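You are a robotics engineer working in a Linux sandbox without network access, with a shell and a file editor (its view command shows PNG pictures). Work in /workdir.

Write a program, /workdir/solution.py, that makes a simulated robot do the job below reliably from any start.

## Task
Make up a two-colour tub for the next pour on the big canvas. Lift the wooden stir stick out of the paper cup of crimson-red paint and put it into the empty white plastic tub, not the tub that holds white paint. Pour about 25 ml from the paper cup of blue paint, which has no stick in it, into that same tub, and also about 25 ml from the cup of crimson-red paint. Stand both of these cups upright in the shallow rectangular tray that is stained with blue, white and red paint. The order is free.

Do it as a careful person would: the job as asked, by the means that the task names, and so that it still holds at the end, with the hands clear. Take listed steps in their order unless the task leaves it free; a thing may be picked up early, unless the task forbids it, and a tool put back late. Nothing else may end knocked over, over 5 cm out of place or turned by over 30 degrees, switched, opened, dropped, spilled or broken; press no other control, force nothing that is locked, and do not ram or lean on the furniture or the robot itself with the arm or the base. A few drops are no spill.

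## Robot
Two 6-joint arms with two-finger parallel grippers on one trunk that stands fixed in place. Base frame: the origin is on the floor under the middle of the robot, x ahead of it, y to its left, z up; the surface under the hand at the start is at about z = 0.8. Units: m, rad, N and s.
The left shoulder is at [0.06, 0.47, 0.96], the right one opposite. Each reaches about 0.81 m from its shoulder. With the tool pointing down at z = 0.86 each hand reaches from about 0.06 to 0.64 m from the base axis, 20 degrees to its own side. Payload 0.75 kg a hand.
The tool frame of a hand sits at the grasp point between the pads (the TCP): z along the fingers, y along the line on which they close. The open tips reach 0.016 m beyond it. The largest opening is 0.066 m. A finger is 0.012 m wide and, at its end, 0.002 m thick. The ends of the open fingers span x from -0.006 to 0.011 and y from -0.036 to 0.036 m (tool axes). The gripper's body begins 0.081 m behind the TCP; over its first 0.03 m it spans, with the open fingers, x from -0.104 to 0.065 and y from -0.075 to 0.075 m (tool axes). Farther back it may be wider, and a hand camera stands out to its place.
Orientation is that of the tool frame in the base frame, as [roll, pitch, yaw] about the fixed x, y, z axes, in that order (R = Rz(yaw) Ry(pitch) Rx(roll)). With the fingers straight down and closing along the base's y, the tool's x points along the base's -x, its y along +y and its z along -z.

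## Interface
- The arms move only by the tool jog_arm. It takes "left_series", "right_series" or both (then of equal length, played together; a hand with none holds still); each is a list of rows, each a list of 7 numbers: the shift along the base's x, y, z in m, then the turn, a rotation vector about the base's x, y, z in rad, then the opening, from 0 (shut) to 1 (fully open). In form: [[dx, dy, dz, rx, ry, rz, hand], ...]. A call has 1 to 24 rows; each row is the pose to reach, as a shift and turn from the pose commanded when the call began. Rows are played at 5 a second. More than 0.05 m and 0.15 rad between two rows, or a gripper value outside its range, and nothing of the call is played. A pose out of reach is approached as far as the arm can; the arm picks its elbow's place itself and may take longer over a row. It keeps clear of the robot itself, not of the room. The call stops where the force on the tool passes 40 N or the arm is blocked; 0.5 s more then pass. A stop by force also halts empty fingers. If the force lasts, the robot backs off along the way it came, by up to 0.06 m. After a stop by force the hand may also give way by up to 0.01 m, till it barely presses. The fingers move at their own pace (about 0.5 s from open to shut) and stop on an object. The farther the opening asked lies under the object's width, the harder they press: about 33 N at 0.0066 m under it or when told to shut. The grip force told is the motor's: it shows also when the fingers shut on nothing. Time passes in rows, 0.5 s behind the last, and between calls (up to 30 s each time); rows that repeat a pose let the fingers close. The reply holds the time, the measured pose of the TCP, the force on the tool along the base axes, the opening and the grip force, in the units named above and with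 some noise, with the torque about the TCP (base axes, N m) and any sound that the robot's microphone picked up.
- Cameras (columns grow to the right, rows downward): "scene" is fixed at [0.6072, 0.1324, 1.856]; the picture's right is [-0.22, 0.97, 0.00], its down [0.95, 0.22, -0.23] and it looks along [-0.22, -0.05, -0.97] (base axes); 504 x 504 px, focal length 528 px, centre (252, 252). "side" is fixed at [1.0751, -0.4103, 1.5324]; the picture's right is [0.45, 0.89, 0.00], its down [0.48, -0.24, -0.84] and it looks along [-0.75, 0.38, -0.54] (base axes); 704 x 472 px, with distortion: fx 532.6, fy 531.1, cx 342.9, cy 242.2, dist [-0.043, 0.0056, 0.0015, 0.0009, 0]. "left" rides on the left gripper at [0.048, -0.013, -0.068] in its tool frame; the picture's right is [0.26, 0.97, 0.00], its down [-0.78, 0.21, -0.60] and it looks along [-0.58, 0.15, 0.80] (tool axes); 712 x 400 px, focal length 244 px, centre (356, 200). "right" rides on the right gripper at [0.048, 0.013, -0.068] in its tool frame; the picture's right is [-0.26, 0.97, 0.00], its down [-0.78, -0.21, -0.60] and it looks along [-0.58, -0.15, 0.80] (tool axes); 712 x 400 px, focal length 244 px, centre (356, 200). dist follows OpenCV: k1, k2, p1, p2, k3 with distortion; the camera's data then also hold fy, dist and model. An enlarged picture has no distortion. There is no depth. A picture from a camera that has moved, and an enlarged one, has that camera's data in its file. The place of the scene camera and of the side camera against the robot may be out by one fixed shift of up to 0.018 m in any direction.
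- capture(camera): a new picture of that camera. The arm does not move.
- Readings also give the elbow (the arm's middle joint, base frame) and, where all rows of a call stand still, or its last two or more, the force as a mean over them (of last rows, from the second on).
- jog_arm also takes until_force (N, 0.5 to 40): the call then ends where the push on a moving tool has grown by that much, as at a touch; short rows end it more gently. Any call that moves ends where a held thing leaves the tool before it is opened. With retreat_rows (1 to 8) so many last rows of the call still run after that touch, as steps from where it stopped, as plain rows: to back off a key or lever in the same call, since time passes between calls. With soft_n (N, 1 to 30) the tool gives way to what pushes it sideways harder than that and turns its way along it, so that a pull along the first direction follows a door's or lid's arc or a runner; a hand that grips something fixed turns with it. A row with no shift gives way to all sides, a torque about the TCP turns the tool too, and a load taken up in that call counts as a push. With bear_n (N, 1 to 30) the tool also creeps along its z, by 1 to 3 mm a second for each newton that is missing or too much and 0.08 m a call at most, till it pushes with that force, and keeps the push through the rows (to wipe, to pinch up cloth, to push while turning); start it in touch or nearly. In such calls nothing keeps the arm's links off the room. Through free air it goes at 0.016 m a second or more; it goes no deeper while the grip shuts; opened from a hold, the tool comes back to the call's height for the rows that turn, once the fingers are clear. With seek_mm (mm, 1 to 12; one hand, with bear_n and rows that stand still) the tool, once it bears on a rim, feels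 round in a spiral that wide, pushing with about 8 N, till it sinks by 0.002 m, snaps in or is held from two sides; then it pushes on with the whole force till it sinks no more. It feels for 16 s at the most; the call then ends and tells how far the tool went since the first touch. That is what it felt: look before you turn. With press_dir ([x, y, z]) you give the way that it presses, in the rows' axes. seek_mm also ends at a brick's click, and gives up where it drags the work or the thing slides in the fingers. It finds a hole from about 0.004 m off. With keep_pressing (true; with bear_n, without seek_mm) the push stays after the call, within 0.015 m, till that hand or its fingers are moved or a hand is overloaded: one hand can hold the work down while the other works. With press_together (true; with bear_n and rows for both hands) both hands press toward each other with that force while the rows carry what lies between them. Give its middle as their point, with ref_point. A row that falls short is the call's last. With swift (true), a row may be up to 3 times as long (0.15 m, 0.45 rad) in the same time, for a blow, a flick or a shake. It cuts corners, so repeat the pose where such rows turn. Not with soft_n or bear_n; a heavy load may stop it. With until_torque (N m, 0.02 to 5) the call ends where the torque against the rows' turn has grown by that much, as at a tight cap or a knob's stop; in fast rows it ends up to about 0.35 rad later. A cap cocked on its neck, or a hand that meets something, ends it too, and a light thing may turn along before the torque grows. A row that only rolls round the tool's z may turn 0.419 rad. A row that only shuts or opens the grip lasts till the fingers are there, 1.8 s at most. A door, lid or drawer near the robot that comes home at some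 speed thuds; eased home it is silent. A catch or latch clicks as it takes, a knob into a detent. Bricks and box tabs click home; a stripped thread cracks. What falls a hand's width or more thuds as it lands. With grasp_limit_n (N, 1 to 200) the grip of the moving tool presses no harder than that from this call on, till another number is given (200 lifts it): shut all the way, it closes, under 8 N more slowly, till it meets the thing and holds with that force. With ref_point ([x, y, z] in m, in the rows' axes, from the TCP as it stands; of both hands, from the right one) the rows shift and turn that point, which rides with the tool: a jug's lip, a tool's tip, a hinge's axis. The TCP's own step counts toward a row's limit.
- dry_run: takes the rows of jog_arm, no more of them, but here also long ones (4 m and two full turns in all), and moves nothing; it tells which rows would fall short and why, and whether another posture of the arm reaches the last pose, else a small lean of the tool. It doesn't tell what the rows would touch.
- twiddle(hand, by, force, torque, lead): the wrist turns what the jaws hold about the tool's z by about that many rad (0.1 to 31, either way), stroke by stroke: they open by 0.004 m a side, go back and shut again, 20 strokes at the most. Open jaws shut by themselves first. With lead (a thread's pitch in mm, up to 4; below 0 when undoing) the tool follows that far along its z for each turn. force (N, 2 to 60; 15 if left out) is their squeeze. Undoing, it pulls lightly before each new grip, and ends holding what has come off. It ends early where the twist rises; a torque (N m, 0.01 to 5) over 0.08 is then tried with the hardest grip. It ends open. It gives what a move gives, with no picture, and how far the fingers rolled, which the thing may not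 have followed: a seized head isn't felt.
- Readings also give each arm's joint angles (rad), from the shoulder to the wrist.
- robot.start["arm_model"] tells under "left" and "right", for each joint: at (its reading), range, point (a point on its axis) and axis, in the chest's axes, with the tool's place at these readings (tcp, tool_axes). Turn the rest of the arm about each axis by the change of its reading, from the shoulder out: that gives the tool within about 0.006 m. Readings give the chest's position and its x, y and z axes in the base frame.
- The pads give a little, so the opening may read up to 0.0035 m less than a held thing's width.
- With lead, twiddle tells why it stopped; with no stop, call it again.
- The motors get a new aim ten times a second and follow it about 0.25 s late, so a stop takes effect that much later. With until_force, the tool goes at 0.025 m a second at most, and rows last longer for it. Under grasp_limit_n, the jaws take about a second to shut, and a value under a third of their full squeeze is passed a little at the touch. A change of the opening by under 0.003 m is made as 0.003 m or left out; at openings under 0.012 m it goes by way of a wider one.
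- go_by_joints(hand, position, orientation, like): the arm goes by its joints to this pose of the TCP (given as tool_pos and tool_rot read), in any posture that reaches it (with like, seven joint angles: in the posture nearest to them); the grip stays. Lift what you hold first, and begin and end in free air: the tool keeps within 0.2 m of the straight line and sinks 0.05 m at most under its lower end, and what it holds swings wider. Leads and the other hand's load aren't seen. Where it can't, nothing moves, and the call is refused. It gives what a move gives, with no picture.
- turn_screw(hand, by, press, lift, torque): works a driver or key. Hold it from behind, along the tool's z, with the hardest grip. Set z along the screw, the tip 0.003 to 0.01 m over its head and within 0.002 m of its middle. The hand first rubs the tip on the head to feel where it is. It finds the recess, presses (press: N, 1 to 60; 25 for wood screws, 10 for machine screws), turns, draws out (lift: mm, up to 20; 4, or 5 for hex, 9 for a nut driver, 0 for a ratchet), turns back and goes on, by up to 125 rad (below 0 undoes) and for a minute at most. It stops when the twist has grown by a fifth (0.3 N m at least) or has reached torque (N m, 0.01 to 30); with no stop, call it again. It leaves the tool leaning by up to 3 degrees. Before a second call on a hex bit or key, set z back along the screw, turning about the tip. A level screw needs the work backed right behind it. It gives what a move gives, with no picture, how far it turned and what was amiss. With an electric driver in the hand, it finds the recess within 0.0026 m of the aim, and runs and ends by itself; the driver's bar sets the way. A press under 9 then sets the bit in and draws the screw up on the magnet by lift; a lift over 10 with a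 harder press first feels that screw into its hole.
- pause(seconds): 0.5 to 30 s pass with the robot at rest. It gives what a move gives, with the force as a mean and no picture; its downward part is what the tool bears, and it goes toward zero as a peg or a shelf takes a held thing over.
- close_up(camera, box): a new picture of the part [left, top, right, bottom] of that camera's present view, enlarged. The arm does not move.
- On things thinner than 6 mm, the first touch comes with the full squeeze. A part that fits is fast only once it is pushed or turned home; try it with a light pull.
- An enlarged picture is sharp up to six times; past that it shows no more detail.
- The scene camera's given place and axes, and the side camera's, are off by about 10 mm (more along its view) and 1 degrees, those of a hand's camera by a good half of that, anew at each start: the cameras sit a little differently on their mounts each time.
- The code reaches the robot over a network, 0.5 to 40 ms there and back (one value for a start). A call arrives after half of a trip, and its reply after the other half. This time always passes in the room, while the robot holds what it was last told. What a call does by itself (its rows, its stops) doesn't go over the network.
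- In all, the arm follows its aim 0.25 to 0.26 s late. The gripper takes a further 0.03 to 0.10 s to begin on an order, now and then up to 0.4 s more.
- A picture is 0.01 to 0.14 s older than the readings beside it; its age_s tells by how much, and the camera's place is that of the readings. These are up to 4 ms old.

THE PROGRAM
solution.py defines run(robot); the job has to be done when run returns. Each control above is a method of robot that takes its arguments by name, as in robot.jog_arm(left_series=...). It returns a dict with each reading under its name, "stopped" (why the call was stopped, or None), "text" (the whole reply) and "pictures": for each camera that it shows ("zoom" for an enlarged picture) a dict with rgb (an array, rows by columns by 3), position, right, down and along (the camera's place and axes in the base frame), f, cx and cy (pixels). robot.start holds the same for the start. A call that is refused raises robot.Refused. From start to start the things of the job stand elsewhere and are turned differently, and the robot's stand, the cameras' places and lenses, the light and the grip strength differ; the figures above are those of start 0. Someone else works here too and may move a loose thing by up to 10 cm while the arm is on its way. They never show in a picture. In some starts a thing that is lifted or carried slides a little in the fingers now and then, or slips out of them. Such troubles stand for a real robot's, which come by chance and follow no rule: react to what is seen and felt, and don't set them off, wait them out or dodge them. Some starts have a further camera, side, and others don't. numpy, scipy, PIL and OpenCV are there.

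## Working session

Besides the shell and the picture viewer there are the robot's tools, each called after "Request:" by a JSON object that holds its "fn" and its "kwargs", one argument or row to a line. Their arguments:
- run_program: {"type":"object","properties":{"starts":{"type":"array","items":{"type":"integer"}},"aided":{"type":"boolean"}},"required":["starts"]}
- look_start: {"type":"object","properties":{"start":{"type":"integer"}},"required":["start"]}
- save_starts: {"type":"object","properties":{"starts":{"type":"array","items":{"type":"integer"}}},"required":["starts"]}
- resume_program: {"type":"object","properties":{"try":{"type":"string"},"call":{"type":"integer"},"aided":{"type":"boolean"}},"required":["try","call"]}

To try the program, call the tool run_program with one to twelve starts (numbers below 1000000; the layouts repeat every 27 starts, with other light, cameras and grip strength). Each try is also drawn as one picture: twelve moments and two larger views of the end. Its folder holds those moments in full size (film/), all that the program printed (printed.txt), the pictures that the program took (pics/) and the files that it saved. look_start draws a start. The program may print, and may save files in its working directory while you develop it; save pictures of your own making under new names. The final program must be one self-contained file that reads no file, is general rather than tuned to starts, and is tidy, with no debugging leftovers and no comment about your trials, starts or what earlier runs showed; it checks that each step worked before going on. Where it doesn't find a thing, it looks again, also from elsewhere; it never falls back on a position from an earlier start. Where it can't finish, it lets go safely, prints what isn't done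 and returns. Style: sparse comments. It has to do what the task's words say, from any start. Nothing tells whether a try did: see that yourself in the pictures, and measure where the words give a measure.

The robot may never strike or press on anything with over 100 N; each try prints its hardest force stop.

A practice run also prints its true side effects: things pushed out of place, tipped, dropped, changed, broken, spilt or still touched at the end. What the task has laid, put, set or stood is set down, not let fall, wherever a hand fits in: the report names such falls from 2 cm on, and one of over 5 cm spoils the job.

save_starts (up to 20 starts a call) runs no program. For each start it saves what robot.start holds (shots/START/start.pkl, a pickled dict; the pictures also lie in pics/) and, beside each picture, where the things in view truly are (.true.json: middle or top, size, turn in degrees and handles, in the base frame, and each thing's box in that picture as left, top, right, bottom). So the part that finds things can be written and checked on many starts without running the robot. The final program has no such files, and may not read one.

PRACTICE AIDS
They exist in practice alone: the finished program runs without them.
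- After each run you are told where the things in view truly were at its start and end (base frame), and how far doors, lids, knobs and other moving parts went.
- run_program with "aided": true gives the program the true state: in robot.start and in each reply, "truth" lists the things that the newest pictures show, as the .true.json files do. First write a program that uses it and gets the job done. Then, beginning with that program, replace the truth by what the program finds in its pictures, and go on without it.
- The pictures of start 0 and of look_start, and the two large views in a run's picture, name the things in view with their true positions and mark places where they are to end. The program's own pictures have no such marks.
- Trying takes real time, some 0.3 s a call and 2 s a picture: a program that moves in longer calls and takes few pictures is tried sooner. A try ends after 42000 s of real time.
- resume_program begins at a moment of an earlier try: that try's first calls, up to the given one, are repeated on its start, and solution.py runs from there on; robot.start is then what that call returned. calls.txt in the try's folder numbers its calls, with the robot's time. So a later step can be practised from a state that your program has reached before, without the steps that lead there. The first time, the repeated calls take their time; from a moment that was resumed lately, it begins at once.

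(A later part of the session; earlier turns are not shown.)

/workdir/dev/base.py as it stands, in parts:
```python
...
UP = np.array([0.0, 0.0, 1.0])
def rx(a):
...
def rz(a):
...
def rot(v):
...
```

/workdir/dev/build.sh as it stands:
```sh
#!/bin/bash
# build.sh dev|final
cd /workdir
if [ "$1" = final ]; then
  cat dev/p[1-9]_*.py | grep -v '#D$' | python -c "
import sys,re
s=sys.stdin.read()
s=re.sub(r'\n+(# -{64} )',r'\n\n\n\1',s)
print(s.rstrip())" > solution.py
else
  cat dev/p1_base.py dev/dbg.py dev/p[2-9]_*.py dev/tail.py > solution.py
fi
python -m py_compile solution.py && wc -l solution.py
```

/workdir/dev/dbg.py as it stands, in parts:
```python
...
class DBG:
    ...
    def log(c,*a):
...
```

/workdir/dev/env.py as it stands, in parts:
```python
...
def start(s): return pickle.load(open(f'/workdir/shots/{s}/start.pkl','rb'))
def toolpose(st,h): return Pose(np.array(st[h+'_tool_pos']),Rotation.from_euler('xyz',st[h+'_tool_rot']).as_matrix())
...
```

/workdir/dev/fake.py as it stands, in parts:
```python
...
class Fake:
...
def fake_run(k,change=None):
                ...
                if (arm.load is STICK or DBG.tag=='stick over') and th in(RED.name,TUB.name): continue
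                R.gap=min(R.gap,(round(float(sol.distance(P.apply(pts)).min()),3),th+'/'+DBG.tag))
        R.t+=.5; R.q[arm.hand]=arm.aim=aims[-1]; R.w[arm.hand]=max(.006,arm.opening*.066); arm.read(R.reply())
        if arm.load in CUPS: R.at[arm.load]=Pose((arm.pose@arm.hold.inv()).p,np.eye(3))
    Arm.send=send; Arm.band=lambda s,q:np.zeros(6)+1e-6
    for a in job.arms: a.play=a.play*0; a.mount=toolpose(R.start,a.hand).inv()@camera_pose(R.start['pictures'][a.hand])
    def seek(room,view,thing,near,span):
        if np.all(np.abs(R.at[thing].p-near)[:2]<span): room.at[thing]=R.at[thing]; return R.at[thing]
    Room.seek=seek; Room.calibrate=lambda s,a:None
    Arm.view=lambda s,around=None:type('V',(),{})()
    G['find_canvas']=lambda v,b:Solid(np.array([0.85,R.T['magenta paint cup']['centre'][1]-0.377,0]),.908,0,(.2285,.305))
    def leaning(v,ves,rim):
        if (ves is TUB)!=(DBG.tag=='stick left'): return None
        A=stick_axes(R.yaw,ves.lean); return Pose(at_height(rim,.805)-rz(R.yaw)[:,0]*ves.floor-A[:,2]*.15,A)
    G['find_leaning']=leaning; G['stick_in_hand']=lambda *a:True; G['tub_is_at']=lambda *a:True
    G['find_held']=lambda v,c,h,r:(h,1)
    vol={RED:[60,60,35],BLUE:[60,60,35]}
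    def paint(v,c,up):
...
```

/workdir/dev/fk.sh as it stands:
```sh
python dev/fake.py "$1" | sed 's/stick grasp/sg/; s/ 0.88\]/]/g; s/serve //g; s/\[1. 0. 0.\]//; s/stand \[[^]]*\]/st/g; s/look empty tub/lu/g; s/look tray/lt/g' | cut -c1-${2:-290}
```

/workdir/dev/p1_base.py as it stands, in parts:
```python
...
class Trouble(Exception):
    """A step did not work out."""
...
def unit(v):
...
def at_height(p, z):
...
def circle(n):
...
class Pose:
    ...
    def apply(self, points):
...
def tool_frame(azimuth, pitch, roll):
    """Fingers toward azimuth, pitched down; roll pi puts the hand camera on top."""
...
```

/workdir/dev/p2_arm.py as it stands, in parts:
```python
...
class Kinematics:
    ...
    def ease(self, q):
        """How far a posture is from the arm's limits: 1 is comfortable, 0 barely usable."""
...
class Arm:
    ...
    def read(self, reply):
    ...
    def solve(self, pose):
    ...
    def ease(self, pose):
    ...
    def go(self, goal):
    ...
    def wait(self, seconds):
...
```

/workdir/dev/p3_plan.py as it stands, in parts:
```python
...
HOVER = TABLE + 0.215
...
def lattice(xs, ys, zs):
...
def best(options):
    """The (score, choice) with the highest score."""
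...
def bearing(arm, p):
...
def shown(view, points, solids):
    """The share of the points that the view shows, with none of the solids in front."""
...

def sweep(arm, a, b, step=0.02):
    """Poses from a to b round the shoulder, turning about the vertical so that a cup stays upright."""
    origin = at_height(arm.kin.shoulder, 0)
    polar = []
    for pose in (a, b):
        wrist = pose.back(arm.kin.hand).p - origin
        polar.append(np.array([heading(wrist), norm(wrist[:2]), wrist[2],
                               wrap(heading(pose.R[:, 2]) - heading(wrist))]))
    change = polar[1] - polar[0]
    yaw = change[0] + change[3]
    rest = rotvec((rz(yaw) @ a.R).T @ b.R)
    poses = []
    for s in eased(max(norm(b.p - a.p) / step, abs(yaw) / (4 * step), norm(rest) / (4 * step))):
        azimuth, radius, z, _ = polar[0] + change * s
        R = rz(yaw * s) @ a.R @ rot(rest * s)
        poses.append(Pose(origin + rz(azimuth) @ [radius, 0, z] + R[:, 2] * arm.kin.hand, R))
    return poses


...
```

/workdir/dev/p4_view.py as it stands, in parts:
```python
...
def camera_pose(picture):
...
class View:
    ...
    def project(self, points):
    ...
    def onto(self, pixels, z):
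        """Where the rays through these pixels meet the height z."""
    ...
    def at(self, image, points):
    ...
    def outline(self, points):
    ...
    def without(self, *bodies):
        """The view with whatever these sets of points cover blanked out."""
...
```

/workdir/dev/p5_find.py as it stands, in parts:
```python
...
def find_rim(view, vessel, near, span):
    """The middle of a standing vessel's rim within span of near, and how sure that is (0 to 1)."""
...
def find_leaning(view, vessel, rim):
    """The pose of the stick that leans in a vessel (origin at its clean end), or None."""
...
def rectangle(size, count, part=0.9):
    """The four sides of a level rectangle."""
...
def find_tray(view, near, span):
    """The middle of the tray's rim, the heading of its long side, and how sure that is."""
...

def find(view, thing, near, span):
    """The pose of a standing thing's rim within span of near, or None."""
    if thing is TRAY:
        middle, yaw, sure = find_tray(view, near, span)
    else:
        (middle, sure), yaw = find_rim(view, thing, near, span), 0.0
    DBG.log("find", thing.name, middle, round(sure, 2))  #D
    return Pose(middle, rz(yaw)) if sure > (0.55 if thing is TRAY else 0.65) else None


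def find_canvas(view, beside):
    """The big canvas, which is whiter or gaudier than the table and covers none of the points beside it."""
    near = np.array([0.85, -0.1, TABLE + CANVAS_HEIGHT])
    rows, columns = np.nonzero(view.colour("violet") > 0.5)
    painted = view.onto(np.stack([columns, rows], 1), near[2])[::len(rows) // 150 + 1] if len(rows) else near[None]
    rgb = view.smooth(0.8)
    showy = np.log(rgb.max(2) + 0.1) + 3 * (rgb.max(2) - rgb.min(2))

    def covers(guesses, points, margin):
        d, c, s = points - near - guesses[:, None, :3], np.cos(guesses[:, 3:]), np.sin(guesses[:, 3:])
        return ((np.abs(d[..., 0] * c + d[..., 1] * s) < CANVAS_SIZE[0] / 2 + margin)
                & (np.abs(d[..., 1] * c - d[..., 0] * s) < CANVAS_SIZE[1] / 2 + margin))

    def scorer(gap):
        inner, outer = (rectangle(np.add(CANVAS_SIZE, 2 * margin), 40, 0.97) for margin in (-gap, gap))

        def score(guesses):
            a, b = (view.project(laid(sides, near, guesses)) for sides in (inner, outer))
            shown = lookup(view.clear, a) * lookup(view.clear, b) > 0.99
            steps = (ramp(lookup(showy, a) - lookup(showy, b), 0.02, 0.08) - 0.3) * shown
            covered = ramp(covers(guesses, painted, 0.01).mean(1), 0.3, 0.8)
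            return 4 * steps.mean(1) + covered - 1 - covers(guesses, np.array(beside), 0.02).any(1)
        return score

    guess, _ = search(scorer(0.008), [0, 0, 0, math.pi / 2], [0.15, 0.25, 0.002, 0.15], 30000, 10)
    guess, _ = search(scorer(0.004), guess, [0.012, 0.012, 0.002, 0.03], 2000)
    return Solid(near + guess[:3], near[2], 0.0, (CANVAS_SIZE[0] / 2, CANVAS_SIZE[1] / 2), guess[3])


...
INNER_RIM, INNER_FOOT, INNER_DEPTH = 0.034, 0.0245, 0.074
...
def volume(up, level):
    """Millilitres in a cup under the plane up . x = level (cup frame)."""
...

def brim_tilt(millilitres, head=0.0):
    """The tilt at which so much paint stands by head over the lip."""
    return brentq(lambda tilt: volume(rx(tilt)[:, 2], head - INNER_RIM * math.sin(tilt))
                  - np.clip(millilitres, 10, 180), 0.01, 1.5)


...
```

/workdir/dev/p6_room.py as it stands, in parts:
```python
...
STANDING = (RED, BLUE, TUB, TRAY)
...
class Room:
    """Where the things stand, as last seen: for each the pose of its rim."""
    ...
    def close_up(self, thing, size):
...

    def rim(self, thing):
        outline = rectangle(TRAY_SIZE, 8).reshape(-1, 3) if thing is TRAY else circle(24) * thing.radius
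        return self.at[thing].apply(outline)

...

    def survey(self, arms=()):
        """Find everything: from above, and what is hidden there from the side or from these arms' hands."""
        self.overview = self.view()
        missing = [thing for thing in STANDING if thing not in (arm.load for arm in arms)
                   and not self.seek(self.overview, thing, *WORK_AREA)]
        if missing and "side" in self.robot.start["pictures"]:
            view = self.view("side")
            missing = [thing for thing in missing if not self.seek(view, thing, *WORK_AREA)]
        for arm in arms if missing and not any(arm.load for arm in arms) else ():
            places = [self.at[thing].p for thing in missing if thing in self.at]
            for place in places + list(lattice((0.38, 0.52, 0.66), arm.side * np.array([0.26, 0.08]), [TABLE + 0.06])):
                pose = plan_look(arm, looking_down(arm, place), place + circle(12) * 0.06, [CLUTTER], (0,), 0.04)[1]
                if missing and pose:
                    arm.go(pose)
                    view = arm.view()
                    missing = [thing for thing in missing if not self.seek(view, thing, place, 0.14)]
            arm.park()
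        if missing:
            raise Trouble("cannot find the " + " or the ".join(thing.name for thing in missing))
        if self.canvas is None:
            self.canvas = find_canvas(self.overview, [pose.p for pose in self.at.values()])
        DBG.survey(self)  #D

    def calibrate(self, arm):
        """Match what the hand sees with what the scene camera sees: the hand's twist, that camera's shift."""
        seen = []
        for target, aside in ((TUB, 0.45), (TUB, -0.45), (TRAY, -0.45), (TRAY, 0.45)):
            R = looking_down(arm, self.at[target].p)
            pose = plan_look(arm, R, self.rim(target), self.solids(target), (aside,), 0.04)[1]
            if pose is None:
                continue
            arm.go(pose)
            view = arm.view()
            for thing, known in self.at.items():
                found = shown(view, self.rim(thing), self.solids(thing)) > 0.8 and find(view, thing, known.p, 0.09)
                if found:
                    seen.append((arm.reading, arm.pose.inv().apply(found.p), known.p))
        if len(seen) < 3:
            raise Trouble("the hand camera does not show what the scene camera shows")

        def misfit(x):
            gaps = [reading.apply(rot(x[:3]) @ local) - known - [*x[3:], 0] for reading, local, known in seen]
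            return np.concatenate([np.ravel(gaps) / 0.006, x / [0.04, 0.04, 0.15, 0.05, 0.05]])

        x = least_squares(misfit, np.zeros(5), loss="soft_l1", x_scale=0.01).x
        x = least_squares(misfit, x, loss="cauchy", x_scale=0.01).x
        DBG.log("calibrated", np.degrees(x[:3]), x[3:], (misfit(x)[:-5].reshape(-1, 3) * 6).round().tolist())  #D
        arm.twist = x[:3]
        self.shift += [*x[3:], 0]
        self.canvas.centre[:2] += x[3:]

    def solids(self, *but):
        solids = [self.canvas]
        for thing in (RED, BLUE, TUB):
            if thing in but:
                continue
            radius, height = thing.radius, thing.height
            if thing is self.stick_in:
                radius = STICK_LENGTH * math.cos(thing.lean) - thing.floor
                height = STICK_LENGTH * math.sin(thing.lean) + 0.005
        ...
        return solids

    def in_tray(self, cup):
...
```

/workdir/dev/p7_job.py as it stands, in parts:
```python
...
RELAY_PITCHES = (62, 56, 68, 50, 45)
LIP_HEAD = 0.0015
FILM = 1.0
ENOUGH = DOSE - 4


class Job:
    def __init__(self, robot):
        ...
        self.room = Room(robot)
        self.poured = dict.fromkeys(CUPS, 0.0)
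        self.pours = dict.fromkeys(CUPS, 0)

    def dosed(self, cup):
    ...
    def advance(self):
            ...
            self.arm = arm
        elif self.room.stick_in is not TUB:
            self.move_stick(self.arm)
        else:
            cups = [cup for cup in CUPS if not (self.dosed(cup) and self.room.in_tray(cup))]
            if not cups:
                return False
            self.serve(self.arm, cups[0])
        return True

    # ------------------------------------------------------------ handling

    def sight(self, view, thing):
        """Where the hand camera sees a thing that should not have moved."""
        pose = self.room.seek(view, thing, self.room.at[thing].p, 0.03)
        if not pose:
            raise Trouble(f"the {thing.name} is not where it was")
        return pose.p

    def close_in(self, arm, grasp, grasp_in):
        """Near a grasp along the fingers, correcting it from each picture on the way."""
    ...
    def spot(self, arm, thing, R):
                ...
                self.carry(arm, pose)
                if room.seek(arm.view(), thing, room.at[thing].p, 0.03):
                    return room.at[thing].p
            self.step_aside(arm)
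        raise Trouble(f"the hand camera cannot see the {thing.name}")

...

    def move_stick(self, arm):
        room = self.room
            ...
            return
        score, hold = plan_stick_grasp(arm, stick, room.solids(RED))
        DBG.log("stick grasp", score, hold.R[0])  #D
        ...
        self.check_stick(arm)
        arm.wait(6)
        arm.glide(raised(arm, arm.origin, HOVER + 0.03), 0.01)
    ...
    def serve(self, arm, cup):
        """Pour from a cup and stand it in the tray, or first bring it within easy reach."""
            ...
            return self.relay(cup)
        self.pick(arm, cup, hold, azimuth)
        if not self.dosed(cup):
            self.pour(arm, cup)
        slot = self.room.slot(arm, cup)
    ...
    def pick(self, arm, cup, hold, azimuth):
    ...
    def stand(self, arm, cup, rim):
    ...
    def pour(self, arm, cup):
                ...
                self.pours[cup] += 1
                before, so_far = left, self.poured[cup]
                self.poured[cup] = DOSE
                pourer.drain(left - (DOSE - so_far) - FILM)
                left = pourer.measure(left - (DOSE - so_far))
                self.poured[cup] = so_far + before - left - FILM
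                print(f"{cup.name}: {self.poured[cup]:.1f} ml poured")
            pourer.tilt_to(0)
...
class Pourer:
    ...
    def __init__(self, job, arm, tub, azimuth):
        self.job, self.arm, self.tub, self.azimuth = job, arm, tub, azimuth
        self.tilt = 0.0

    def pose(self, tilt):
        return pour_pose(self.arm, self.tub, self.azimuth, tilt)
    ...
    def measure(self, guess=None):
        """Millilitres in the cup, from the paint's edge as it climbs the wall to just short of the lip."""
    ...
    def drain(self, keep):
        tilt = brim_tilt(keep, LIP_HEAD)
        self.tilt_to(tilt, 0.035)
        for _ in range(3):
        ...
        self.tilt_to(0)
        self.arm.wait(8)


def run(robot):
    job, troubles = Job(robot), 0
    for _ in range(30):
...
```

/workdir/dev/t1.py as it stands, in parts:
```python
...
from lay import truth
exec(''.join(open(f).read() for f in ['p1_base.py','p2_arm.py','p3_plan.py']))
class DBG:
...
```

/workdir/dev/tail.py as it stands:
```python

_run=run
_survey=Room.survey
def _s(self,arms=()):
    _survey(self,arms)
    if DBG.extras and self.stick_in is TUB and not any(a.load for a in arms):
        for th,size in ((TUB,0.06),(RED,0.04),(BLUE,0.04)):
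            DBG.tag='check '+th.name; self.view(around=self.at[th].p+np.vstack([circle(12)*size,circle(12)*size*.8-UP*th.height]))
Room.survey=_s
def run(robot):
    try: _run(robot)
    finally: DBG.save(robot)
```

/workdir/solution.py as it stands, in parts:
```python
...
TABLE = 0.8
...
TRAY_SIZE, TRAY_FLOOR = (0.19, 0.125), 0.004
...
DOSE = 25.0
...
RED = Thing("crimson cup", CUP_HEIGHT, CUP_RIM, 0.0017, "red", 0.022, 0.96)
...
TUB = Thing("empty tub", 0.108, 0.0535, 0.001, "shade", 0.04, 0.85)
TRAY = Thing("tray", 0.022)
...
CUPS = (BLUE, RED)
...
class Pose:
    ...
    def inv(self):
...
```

```bash
cd /workdir && cat > dev/ed.py <<'EOF'
def sub(f,a,b):
    p='/workdir/dev/'+f; s=open(p).read(); assert s.count(a)==1,(f,s.count(a),a); open(p,'w').write(s.replace(a,b))
def between(f,a,b,new):
    p='/workdir/dev/'+f; s=open(p).read(); i=s.index(a); j=s.index(b,i) if b else len(s); open(p,'w').write(s[:i]+new+s[j:])
EOF
cat > dev/a.py <<'EOF'
from ed import *
between('p5_find.py','def find(view','def find_canvas','''def find(view, thing, near, span):
    """The pose of a standing thing's rim within span of near, or None."""
    if thing is TRAY:
        # A wrong fit may borrow two of the tray's sides, so the best fit far around has to be the near one.
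        middle, yaw, sure = find_tray(view, near, np.maximum(span, 0.13))
        found = sure > 0.5 and np.all(np.abs(middle - near)[:2] < np.add(span, 0.005))
    else:
        (middle, sure), yaw = find_rim(view, thing, near, span), 0.0
        found = sure > 0.65
    DBG.log("find", thing.name, middle, round(sure, 2), found)  #D
    return Pose(middle, rz(yaw)) if found else None


''')
sub('p3_plan.py','''def sweep(arm''','''def plan_overlook(arm, turn, outlines):
    """A high pose, the fingers turned so far inward, whose camera shows the most of these outlines whole."""
    window, options = arm.window(), []
    for p in lattice(np.arange(0.22, 0.56, 0.03), arm.side * np.arange(0, 0.45, 0.04), HOVER + np.array([0.06, 0.14])):
        pose = Pose(p, tool_frame(bearing(arm, p) - arm.side * turn, 0.95, math.pi))
        if arm.ease(pose) > 0.3:
            window.pose = pose @ arm.mount
            options.append((sum(window.at(window.clear, outline[None]).mean() ** 6 for outline in outlines) - p[2], pose))
    return best(options)[1]


def sweep(arm''')
between('p6_room.py','    def rim(self, thing)','    def survey','''    def rim(self, thing, margin=0.0):
        if thing is TRAY:
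            return self.at[thing].apply(rectangle(np.add(TRAY_SIZE, 2 * margin), 8).reshape(-1, 3))
        return self.at[thing].apply(circle(24) * (thing.radius + margin))

    def find(self, view, thing, near, span):
        if thing is TRAY:
            view = view.without(*(np.vstack([self.rim(other, 0.006), self.rim(other, -0.005) - UP * other.height])
                                  for other in self.at if other is not TRAY))
        return find(view, thing, at_height(near, TABLE + thing.height), span)

    def seek(self, view, thing, near, span):
        """Look for a thing, and note its place if it shows."""
        pose = self.find(view, thing, near, span)
        if pose:
            self.at[thing] = Pose(view.onto(view.project(pose.p), TABLE + thing.height), pose.R)
        return pose

    def find_stick(self):
        """The pose of the stick, if it leans in the crimson cup or in the tub."""
        for vessel in sorted((RED, TUB), key=lambda vessel: vessel is not self.stick_in):
            view = self.close_up(vessel, 0.085)
            stick = self.seek(view, vessel, self.at[vessel].p, 0.015) and find_leaning(view, vessel, self.at[vessel].p)
            if stick:
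                self.stick_in = vessel
                return stick
        return None

''')
between('p6_room.py','    def calibrate','    def solids','''    def calibrate(self, arm):
        """Match what the hand sees with what the scene camera sees: the hand's twist, that camera's shift."""
        seen = []
        for count, turn in enumerate((0.3, 0.7, 1.1, 0.1, 0.5, 0.9)):
            if count >= 3 and len(seen) >= 6:
                break
            arm.go(plan_overlook(arm, turn, [self.rim(thing, 0.03) for thing in STANDING]))
            view = arm.view()
            for thing, known in self.at.items():
                found = shown(view, self.rim(thing), self.solids(thing)) > 0.8 and self.find(view, thing, known.p, 0.08)
                if found:
                    seen.append((arm.reading, arm.pose.inv().apply(found.p), known.p))
        if len(seen) < 3:
            raise Trouble("the hand camera does not show what the scene camera shows")
        freedom = [0.04, 0.04, 0.15] + [0.001 if self.shift.any() else 0.05] * 2

        def misfit(x):
            gaps = []
            for reading, local, known in seen:
                gap, ray = local - rot(-x[:3]) @ reading.inv().apply(known + [*x[3:], 0]), unit(local - arm.mount.p)
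                gaps.append((gap - 0.6 * ray * (gap @ ray)) / 0.005)
            return np.concatenate([*gaps, x / freedom])

        x = least_squares(misfit, np.zeros(5), loss="soft_l1", x_scale=0.01).x
        x = least_squares(misfit, x, loss="cauchy", x_scale=0.01).x
        DBG.log("calibrated", np.degrees(x[:3]), x[3:], (misfit(x)[:-5].reshape(-1, 3) * 5).round().astype(int).tolist())  #D
        arm.twist = x[:3]
        self.shift += [*x[3:], 0]
        self.canvas.centre[:2] += x[3:]

''')
sub('p7_job.py','''LIP_HEAD = 0.0015
FILM = 1.0
ENOUGH = DOSE - 4
''','''FILM = 1.5
ENOUGH = DOSE - 3
''')
sub('p7_job.py','self.poured = dict.fromkeys(CUPS, 0.0)','self.poured = dict.fromkeys(CUPS, -FILM)')
sub('p7_job.py','''        elif self.room.stick_in is not TUB:
            self.move_stick(self.arm)
        else:
            cups = [cup for cup in CUPS if not (self.dosed(cup) and self.room.in_tray(cup))]
            if not cups:
                return False
            self.serve(self.arm, cups[0])
        return True
''','''            return True
        DBG.tag = "stick"  #D
        stick = self.room.find_stick()
        cups = [cup for cup in CUPS if not (self.dosed(cup) and self.room.in_tray(cup))]
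        if self.room.stick_in is not TUB:
            self.move_stick(self.arm, stick)
        elif cups:
            self.serve(self.arm, cups[0])
        else:
            return False
        return True
''')
between('p7_job.py','    def move_stick','        score, hold = plan_stick_grasp','''    def move_stick(self, arm, stick):
        room = self.room
        if not stick:
            raise Trouble("cannot find the stir stick")
''')
sub('p7_job.py','arm.wait(6)','arm.wait(12)')
sub('p7_job.py','''                if room.seek(arm.view(), thing, room.at[thing].p, 0.03):
                    return room.at[thing].p
''','''                view = arm.view()
                if room.seek(view, thing, room.at[thing].p, 0.03):
                    for cup in CUPS:
                        if cup is not arm.load and shown(view, room.rim(cup), room.solids(cup, arm.load)) > 0.8:
                            room.seek(view, cup, room.at[cup].p, 0.02)
                    return room.at[thing].p
''')
sub('p7_job.py','''        self.pick(arm, cup, hold, azimuth)
        self.stand(arm, cup, place)
''','''        if not arm.twist.any():
            return room.calibrate(arm)
        self.pick(arm, cup, hold, azimuth)
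        self.stand(arm, cup, place)
''')
sub('p7_job.py','''                before, so_far = left, self.poured[cup]
                self.poured[cup] = DOSE
                pourer.drain(left - (DOSE - so_far) - FILM)
                left = pourer.measure(left - (DOSE - so_far))
                self.poured[cup] = so_far + before - left - FILM
''','''                total, self.poured[cup] = left + self.poured[cup], DOSE
                left = pourer.drain(total - DOSE)
                self.poured[cup] = total - left
''')
sub('p7_job.py','''        self.tilt = 0.0

''','''        self.tilt, self.cling = 0.0, 0.035

''')
sub('p7_job.py','''        tilt = brim_tilt(keep, LIP_HEAD)
''','''        """Pour down to about so many millilitres and tell what is left; thick paint clings past its brim."""
        tilt = brim_tilt(keep) + self.cling
''')
sub('p7_job.py','''        self.arm.wait(8)
''','''        self.arm.wait(8)
        left = self.measure(keep)
        self.cling = np.clip(tilt - brim_tilt(left), 0.02, self.cling + 0.05)
        return left
''')
sub('p5_find.py','''def brim_tilt(millilitres, head=0.0):
    """The tilt at which so much paint stands by head over the lip."""
    return brentq(lambda tilt: volume(rx(tilt)[:, 2], head - INNER_RIM * math.sin(tilt))''','''def brim_tilt(millilitres):
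    """The tilt at which so much paint reaches the lip."""
    return brentq(lambda tilt: volume(rx(tilt)[:, 2], -INNER_RIM * math.sin(tilt))''')
between('tail.py','_survey=','def run','')
EOF
python dev/a.py && python - <<'EOF'
p='/workdir/dev/fake.py'; s=open(p).read()
s=s.replace("Room.calibrate=lambda s,a:None","Room.calibrate=lambda s,a:setattr(a,'twist',np.zeros(3)+1e-9)")
s=s.replace("if (ves is TUB)!=(DBG.tag=='stick left'): return None","if DBG.tag=='stick left': R.stick=TUB\n        if ves is not R.stick: return None")
s=s.replace("Arm.view=lambda s,around=None:type('V',(),{})()","def hv(s,around=None):\n        v=s.window(); v.pose=s.pose@s.mount; return v\n    Arm.view=hv")
open(p,'w').write(s)
EOF
dev/fk.sh "[0,2,5]"
cat > dev/a.py <<'EOF'
from fake import *
for k in range(27):
    R=Fake(k); room=Room(R); room.at=R.at; out=[]
    for h in ('left','right'):
        a=Arm(R,h); a.mount=toolpose(R.start,h).inv()@camera_pose(R.start['pictures'][h]); w=a.window(); t0=time.time()
        for turn in (.3,.7,1.1,.1,.5,.9):
            P=plan_overlook(a,turn,[room.rim(t,.03) for t in STANDING]); w.pose=P@a.mount
            out.append(sum(w.at(w.clear,room.rim(t,.02)[None]).mean()>.95 for t in STANDING))
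            if k==0: print(P.p,a.solve(P))
    print(k,*out,round(time.time()-t0,1))
EOF
python dev/a.py
```

```text
[0.31 0.44 1.16] [-0.12 -0.68  1.96  0.31  1.33  2.61]
[0.52 0.32 1.16] [0.13 0.18 1.15 0.47 1.41 2.27]
[0.52 0.36 1.16] [-0.01  0.3   0.97  0.61  1.69  1.93]
[0.22 0.44 1.16] [-0.06 -0.98  2.06  0.2   1.47  2.84]
[0.49 0.28 1.16] [0.27 0.07 1.3  0.38 1.28 2.48]
[0.49 0.32 1.16] [0.1  0.14 1.19 0.56 1.52 2.06]
[ 0.46 -0.36  1.16] [ 0.16 -0.16  1.56  0.26  1.18  2.7 ]
[ 0.55 -0.36  1.16] [0.04 0.25 1.05 0.47 1.43 2.3 ]
[ 0.46 -0.16  1.08] [0.43 0.38 1.13 0.6  1.48 1.81]
[ 0.22 -0.44  1.16] [-0.06 -0.98  2.06  0.2   1.47  2.84]
[ 0.52 -0.36  1.16] [0.09 0.08 1.29 0.38 1.28 2.48]
[ 0.49 -0.16  1.08] [0.43 0.38 1.11 0.56 1.36 2.01]
0 2 2 2 1 2 1 3 2 1 0 3 1 0.5
1 2 2 3 2 2 2 2 2 1 2 2 1 0.5
2 2 2 3 1 2 2 3 2 1 1 2 2 0.5
3 2 2 3 1 2 2 2 2 1 1 2 2 0.5
4 2 2 2 1 2 1 2 2 1 0 2 1 0.5
5 2 2 2 1 2 3 2 2 1 1 2 2 0.5
6 2 2 3 1 2 2 2 2 1 1 2 2 0.5
7 2 2 2 2 2 2 2 2 1 1 2 1 0.5
8 2 2 3 2 2 2 2 2 1 2 2 1 0.5
9 2 2 2 1 2 2 3 2 1 0 3 1 0.5
10 2 2 2 2 2 2 3 2 1 1 3 1 0.5
11 2 2 2 2 2 2 2 1 1 1 2 1 0.5
12 2 2 3 2 2 2 2 2 1 1 2 1 0.5
13 2 2 3 1 2 2 2 2 1 1 2 1 0.5
14 2 2 2 1 2 2 3 2 1 0 3 1 0.6
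15 2 2 2 2 2 2 3 2 1 1 2 1 0.5
16 2 2 2 1 2 2 3 1 1 0 2 1 0.5
17 2 2 3 1 2 2 2 2 1 1 2 2 0.5
18 2 2 3 1 2 2 2 2 1 1 2 2 0.5
19 2 2 3 1 2 2 2 2 1 1 2 2 0.5
20 2 2 2 1 2 1 3 1 1 0 2 1 0.5
21 2 2 3 2 2 2 3 2 1 1 2 1 0.5
22 2 2 3 1 2 2 2 2 1 1 2 1 0.5
23 2 2 2 1 2 2 2 2 1 1 2 2 0.6
24 2 2 2 1 2 3 2 2 1 1 2 2 0.5
25 2 2 3 1 2 2 3 2 1 1 2 2 0.5
26 2 3 2 1 2 3 2 2 1 1 2 2 0.5bash: dev/fk.sh: Permission denied
```

```bash
cd /workdir && chmod +x dev/fk.sh && dev/fk.sh "[0,2,5]" && dev/build.sh dev
```

```text
0 t281 cpu4 (0.008, 'blue cup/near') sg 0.67 [-1. -0.  0.]|lu 0.98|B 0.70|pour 1.00|lu 0.95|lt 0.80|st 0.68|R 0.50|pour 1.00|lu 0.97|lt 0.71|st 0.93|Done.
2 t317 cpu5 (0.008, 'blue cup/near') sg 0.67 [-1. -0.  0.]|lu 0.98|B -1.00|relay right 0.63 61.05 [ 0.35 -0.12 ]|B -1.00|relay right 0.63 61.05 [ 0.35 -0.12 ]|st 0.97|B 0.70|pour 0.96|lu 0.95|lt 0.81|st 0.96|R 0.50|pour 1.00|lu 0.95|lt 0.76|st 0.98|Done.
5 t341 cpu6 (0.006, 'crimson cup/near') sg 0.56 [-1. -0.  0.]|lu 0.98|B -1.00|relay right 0.45 44.49 [0.53 0.06]|B -1.00|relay right 0.45 44.49 [0.53 0.06]|st 0.70|B 0.70|pour 0.96|lu 0.95|lt 0.88|st 0.85|R -1.00|relay left 0.56 49.39 [0.65 0.18]|st 0.99|R 0.70|pour 0.96|lu 0.95|lt 0.72|st
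1656 solution.py
```

Request:
{"fn": "run_program", "kwargs": {
  "starts": [0,5,8,9,10,11,12,13],
  "aided": true
}}

```text
start 0: the program ran to its end; ended at 338 s after 137 calls; force stops 0; side effects: none; picture: runs/013_start0/film.png
truly, at the start (base frame, m): magenta stir stick middle [0.675, 0.238, 0.867], turned 148.0 degrees; used mixing tub middle [0.38, 0.211, 0.854], turned -11.0 degrees; blue paint cup middle [0.462, -0.049, 0.839], turned -48.0 degrees; drip tray middle [0.52, 0.15, 0.811], turned 90.0 degrees; magenta paint cup middle [0.693, 0.227, 0.839], turned 90.0 degrees; white stir stick middle [0.427, -0.441, 0.861], turned 109.0 degrees; white paint tub middle [0.43, -0.45, 0.854], turned 90.0 degrees; airbrush trigger middle [0.512, 0.315, 0.811], slid to -0.0 (shut 0.0, open 0.003); airbrush middle [0.522, 0.342, 0.808], turned 179.0 degrees
truly, at the end (base frame, m): magenta stir stick middle [0.377, 0.219, 0.862], turned 124.0 degrees; used mixing tub middle [0.381, 0.21, 0.854], turned -11.0 degrees; blue paint cup middle [0.541, 0.114, 0.843], turned -92.0 degrees; drip tray middle [0.52, 0.15, 0.811], turned 90.0 degrees; magenta paint cup middle [0.514, 0.201, 0.843], turned 3.0 degrees; white stir stick middle [0.427, -0.441, 0.861], turned 109.0 degrees; white paint tub middle [0.43, -0.45, 0.854], turned 90.0 degrees; white paint bottle cap middle [0.368, -0.87, 0.951], turned 130.0 degrees; white paint bottle middle [0.368, -0.87, 0.878], turned 130.0 degrees
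truly, parts that move: airbrush trigger slides from 0 (shut) to 3 (open) mm: -0 at the start, -0 to -0 on the way, -0 at the end
blue cup: 25.7 ml poured
crimson cup: 26.0 ml poured
Done.

start 5: the program ran to its end; ended at 595 s after 238 calls; force stops 0; side effects: none; picture: runs/013_start5/film.png
truly, at the start (base frame, m): magenta stir stick middle [0.675, 0.188, 0.867], turned 148.0 degrees; used mixing tub middle [0.349, 0.062, 0.854], turned 168.0 degrees; blue paint cup middle [0.536, -0.097, 0.839], turned -114.0 degrees; drip tray middle [0.52, 0.1, 0.811], turned 90.0 degrees; magenta paint cup middle [0.693, 0.177, 0.839], turned 90.0 degrees; blue stir stick middle [0.39, -0.2, 0.801], turned 90.0 degrees; airbrush trigger middle [0.512, 0.265, 0.811], slid to -0.0 (shut 0.0, open 0.003); airbrush middle [0.522, 0.292, 0.808], turned 179.0 degrees
truly, at the end (base frame, m): magenta stir stick middle [0.349, 0.071, 0.862], turned 121.0 degrees; used mixing tub middle [0.35, 0.061, 0.854], turned 168.0 degrees; blue paint cup middle [0.546, 0.065, 0.843], turned -89.0 degrees; drip tray middle [0.521, 0.101, 0.811], turned 90.0 degrees; magenta paint cup middle [0.524, 0.159, 0.843], turned 74.0 degrees; white paint tub middle [0.43, -0.5, 0.854], turned 90.0 degrees; white paint bottle cap middle [0.368, -0.92, 0.951], turned 130.0 degrees
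truly, parts that move: airbrush trigger slides from 0 (shut) to 3 (open) mm: -0 at the start, -0 to -0 on the way, -0 at the end
the hand camera cannot see the empty tub
blue cup: 34.5 ml poured
crimson cup: 30.9 ml poured
Done.

start 8: the program ran to its end; ended at 462 s after 207 calls; force stops 0; side effects: magenta cup tipped; spilled 76 ml or g; magenta cup was dropped, not set down; something was spilt; picture: runs/013_start8/film.png
truly, at the start (base frame, m): magenta stir stick middle [0.675, 0.238, 0.867], turned 148.0 degrees; used mixing tub middle [0.349, 0.147, 0.854], turned 108.0 degrees; blue paint cup middle [0.454, -0.044, 0.839], turned -75.0 degrees; drip tray middle [0.52, 0.15, 0.811], turned 90.0 degrees; magenta paint cup middle [0.693, 0.227, 0.839], turned 90.0 degrees; white stir stick middle [0.427, -0.441, 0.861], turned 109.0 degrees; white paint tub middle [0.43, -0.45, 0.854], turned 90.0 degrees; airbrush trigger middle [0.512, 0.315, 0.811], slid to -0.0 (shut 0.0, open 0.003); airbrush middle [0.522, 0.342, 0.808], turned 179.0 degrees; upturned paper cup middle [0.654, 0.122, 0.839], turned -50.0 degrees
truly, at the end (base frame, m): magenta stir stick middle [0.346, 0.156, 0.861], turned 124.0 degrees; used mixing tub middle [0.349, 0.147, 0.854], turned 108.0 degrees; blue paint cup middle [0.548, 0.11, 0.843], turned -68.0 degrees; drip tray middle [0.518, 0.149, 0.811], turned 91.0 degrees; magenta paint cup middle [0.636, 0.283, 0.83], turned 104.0 degrees; white stir stick middle [0.427, -0.441, 0.861], turned 109.0 degrees; white paint tub middle [0.43, -0.45, 0.854], turned 90.0 degrees; white paint bottle cap middle [0.368, -0.87, 0.951], turned 130.0 degrees; white paint bottle middle [0.368,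 -0.87, 0.878], turned 130.0 degrees
truly, parts that move: airbrush trigger slides from 0 (shut) to 3 (open) mm: -0 at the start, -0 to -0 on the way, -0 at the end
blue cup: 35.7 ml poured
the left arm was stopped: stopped in row 12 (left hand): the held thing left the tool; the commanded pose is now the measured one
the crimson cup is out of reach
the crimson cup is out of reach
the crimson cup is out of reach
the crimson cup is out of reach
the crimson cup is out of reach
the crimson cup is out of reach
the crimson cup is out of reach
Not done: pouring from the crimson cup; standing the crimson cup in the tray

start 9: the program ran to its end; ended at 341 s after 139 calls; force stops 0; side effects: none; picture: runs/013_start9/film.png
truly, at the start (base frame, m): magenta stir stick middle [0.675, 0.238, 0.867], turned 148.0 degrees; used mixing tub middle [0.364, 0.182, 0.854], turned 127.0 degrees; blue paint cup middle [0.476, -0.048, 0.839], turned -138.0 degrees; drip tray middle [0.524, 0.119, 0.811], turned 87.0 degrees; magenta paint cup middle [0.693, 0.227, 0.839], turned 90.0 degrees; white stir stick middle [0.427, -0.441, 0.861], turned 109.0 degrees; white paint tub middle [0.43, -0.45, 0.854], turned 90.0 degrees; airbrush trigger middle [0.512, 0.315, 0.811], slid to -0.0 (shut 0.0, open 0.003); airbrush middle [0.522, 0.342, 0.808], turned 179.0 degrees; upturned paper cup middle [0.654, 0.122, 0.839], turned -50.0 degrees
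truly, at the end (base frame, m): magenta stir stick middle [0.359, 0.189, 0.861], turned 126.0 degrees; used mixing tub middle [0.364, 0.182, 0.854], turned 127.0 degrees; blue paint cup middle [0.523, 0.072, 0.843], turned -138.0 degrees; drip tray middle [0.524, 0.118, 0.811], turned 87.0 degrees; magenta paint cup middle [0.511, 0.168, 0.843], turned 12.0 degrees; white paint tub middle [0.43, -0.45, 0.854], turned 90.0 degrees; white paint bottle cap middle [0.368, -0.87, 0.951], turned 130.0 degrees; white paint bottle middle [0.368, -0.87, 0.878], turned 130.0 degrees
truly, parts that move: airbrush trigger slides from 0 (shut) to 3 (open) mm: -0 at the start, -0 to -0 on the way, -0 at the end
blue cup: 23.8 ml poured
crimson cup: 26.6 ml poured
Done.

start 10: the program ran to its end; ended at 456 s after 203 calls; force stops 0; side effects: none; picture: runs/013_start10/film.png
truly, at the start (base frame, m): magenta stir stick middle [0.675, 0.238, 0.867], turned 148.0 degrees; used mixing tub middle [0.344, 0.172, 0.854], turned -101.0 degrees; blue paint cup middle [0.425, -0.004, 0.839], turned -23.0 degrees; drip tray middle [0.506, 0.154, 0.811], turned 93.0 degrees; magenta paint cup middle [0.693, 0.227, 0.839], turned 90.0 degrees; white stir stick middle [0.427, -0.441, 0.861], turned 109.0 degrees; white paint tub middle [0.43, -0.45, 0.854], turned 90.0 degrees; airbrush trigger middle [0.512, 0.315, 0.811], slid to -0.0 (shut 0.0, open 0.003); airbrush middle [0.522, 0.342, 0.808], turned 179.0 degrees
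truly, at the end (base frame, m): magenta stir stick middle [0.342, 0.177, 0.862], turned 157.0 degrees; used mixing tub middle [0.349, 0.167, 0.854], turned -102.0 degrees; blue paint cup middle [0.532, 0.121, 0.843], turned -24.0 degrees; drip tray middle [0.506, 0.154, 0.811], turned 93.0 degrees; magenta paint cup middle [0.504, 0.206, 0.843], turned 35.0 degrees; white stir stick middle [0.427, -0.441, 0.861], turned 109.0 degrees; white paint tub middle [0.43, -0.45, 0.854], turned 90.0 degrees; white paint bottle cap middle [0.368, -0.87, 0.951], turned 130.0 degrees; white paint bottle middle [0.368, -0.87, 0.878], turned 130.0 degrees
truly, parts that move: airbrush trigger slides from 0 (shut) to 3 (open) mm: -0 at the start, -0 to -0 on the way, -0 at the end
the hand camera cannot see the empty tub
blue cup: 28.4 ml poured
crimson cup: 22.2 ml poured
Done.

start 11: the program ran to its end; ended at 330 s after 134 calls; force stops 0; side effects: none; picture: runs/013_start11/film.png
truly, at the start (base frame, m): magenta stir stick middle [0.675, 0.288, 0.867], turned 148.0 degrees; used mixing tub middle [0.347, 0.26, 0.854], turned 2.0 degrees; blue paint cup middle [0.452, -0.037, 0.839], turned 114.0 degrees; drip tray middle [0.516, 0.183, 0.811], turned 83.0 degrees; magenta paint cup middle [0.693, 0.277, 0.839], turned 90.0 degrees; white stir stick middle [0.427, -0.391, 0.861], turned 109.0 degrees; white paint tub middle [0.43, -0.4, 0.854], turned 90.0 degrees; white paint bottle cap middle [0.368, -0.82, 0.951], turned 130.0 degrees; airbrush middle [0.522, 0.392, 0.808], turned 179.0 degrees
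truly, at the end (base frame, m): magenta stir stick middle [0.342, 0.267, 0.861], turned 127.0 degrees; used mixing tub middle [0.347, 0.26, 0.854], turned 2.0 degrees; blue paint cup middle [0.53, 0.14, 0.843], turned 124.0 degrees; drip tray middle [0.516, 0.183, 0.811], turned 83.0 degrees; magenta paint cup middle [0.526, 0.229, 0.843], turned 44.0 degrees; white paint bottle cap middle [0.368, -0.82, 0.951], turned 130.0 degrees; white stir stick middle [0.427, -0.391, 0.861], turned 109.0 degrees; white paint tub middle [0.43, -0.4, 0.854], turned 90.0 degrees; white paint bottle middle [0.368, -0.82, 0.878], turned 130.0 degrees; turquoise paint bottle cap middle [0.38, -0.902, 0.951], turned 116.0 degrees; airbrush middle [0.522, 0.392, 0.808], turned 179.0 degrees
truly, parts that move: airbrush trigger slides from 0 (shut) to 3 (open) mm: -0 at the start, -0 to -0 on the way, -0 at the end
blue cup: 30.6 ml poured
crimson cup: 31.0 ml poured
Done.

start 12: the program ran to its end; ended at 388 s after 169 calls; force stops 0; side effects: none; picture: runs/013_start12/film.png
truly, at the start (base frame, m): magenta stir stick middle [0.675, 0.238, 0.867], turned 148.0 degrees; used mixing tub middle [0.344, 0.21, 0.854], turned -84.0 degrees; blue paint cup middle [0.38, 0.034, 0.839], turned 21.0 degrees; drip tray middle [0.52, 0.15, 0.811], turned 90.0 degrees; magenta paint cup middle [0.693, 0.227, 0.839], turned 90.0 degrees; white stir stick middle [0.427, -0.441, 0.861], turned 109.0 degrees; white paint tub middle [0.43, -0.45, 0.854], turned 90.0 degrees; airbrush middle [0.522, 0.342, 0.808], turned 179.0 degrees
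truly, at the end (base frame, m): magenta stir stick middle [0.334, 0.214, 0.862], turned 122.0 degrees; used mixing tub middle [0.344, 0.21, 0.854], turned -84.0 degrees; blue paint cup middle [0.538, 0.104, 0.843], turned 93.0 degrees; drip tray middle [0.52, 0.15, 0.811], turned 90.0 degrees; magenta paint cup middle [0.518, 0.191, 0.843], turned 31.0 degrees; white stir stick middle [0.427, -0.441, 0.861], turned 109.0 degrees; white paint tub middle [0.43, -0.45, 0.854], turned 90.0 degrees; white paint bottle cap middle [0.368, -0.87, 0.951], turned 130.0 degrees; white paint bottle middle [0.368, -0.87, 0.878], turned 130.0 degrees
truly, parts that move: airbrush trigger slides from 0 (shut) to 3 (open) mm: -0 at the start, -0 to -0 on the way, -0 at the end
the left arm was stopped: stopped in row 14 (left hand): the held thing left the tool; the commanded pose is now the measured one
blue cup: 29.9 ml poured
crimson cup: 30.0 ml poured
Done.

start 13: the program ran to its end; ended at 328 s after 133 calls; force stops 0; side effects: none; picture: runs/013_start13/film.png
truly, at the start (base frame, m): magenta stir stick middle [0.675, 0.238, 0.867], turned 148.0 degrees; used mixing tub middle [0.357, 0.134, 0.854], turned -134.0 degrees; blue paint cup middle [0.522, -0.017, 0.839], turned 45.0 degrees; drip tray middle [0.52, 0.15, 0.811], turned 90.0 degrees; magenta paint cup middle [0.693, 0.227, 0.839], turned 90.0 degrees; white stir stick middle [0.427, -0.441, 0.861], turned 109.0 degrees; white paint tub middle [0.43, -0.45, 0.854], turned 90.0 degrees; airbrush trigger middle [0.512, 0.315, 0.811], slid to -0.0 (shut 0.0, open 0.003); airbrush middle [0.522, 0.342, 0.808], turned 179.0 degrees
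truly, at the end (base frame, m): magenta stir stick middle [0.35, 0.14, 0.861], turned 130.0 degrees; used mixing tub middle [0.357, 0.134, 0.854], turned -134.0 degrees; blue paint cup middle [0.535, 0.113, 0.843], turned 13.0 degrees; drip tray middle [0.52, 0.15, 0.811], turned 90.0 degrees; magenta paint cup middle [0.51, 0.195, 0.843], turned 57.0 degrees; white stir stick middle [0.427, -0.441, 0.861], turned 109.0 degrees; white paint tub middle [0.43, -0.45, 0.854], turned 90.0 degrees; white paint bottle cap middle [0.368, -0.87, 0.951], turned 130.0 degrees; white paint bottle middle [0.368, -0.87, 0.878], turned 130.0 degrees
truly, parts that move: airbrush trigger slides from 0 (shut) to 3 (open) mm: -0 at the start, -0 to -0 on the way, -0 at the end
blue cup: 27.1 ml poured
crimson cup: 37.0 ml poured
Done.
```

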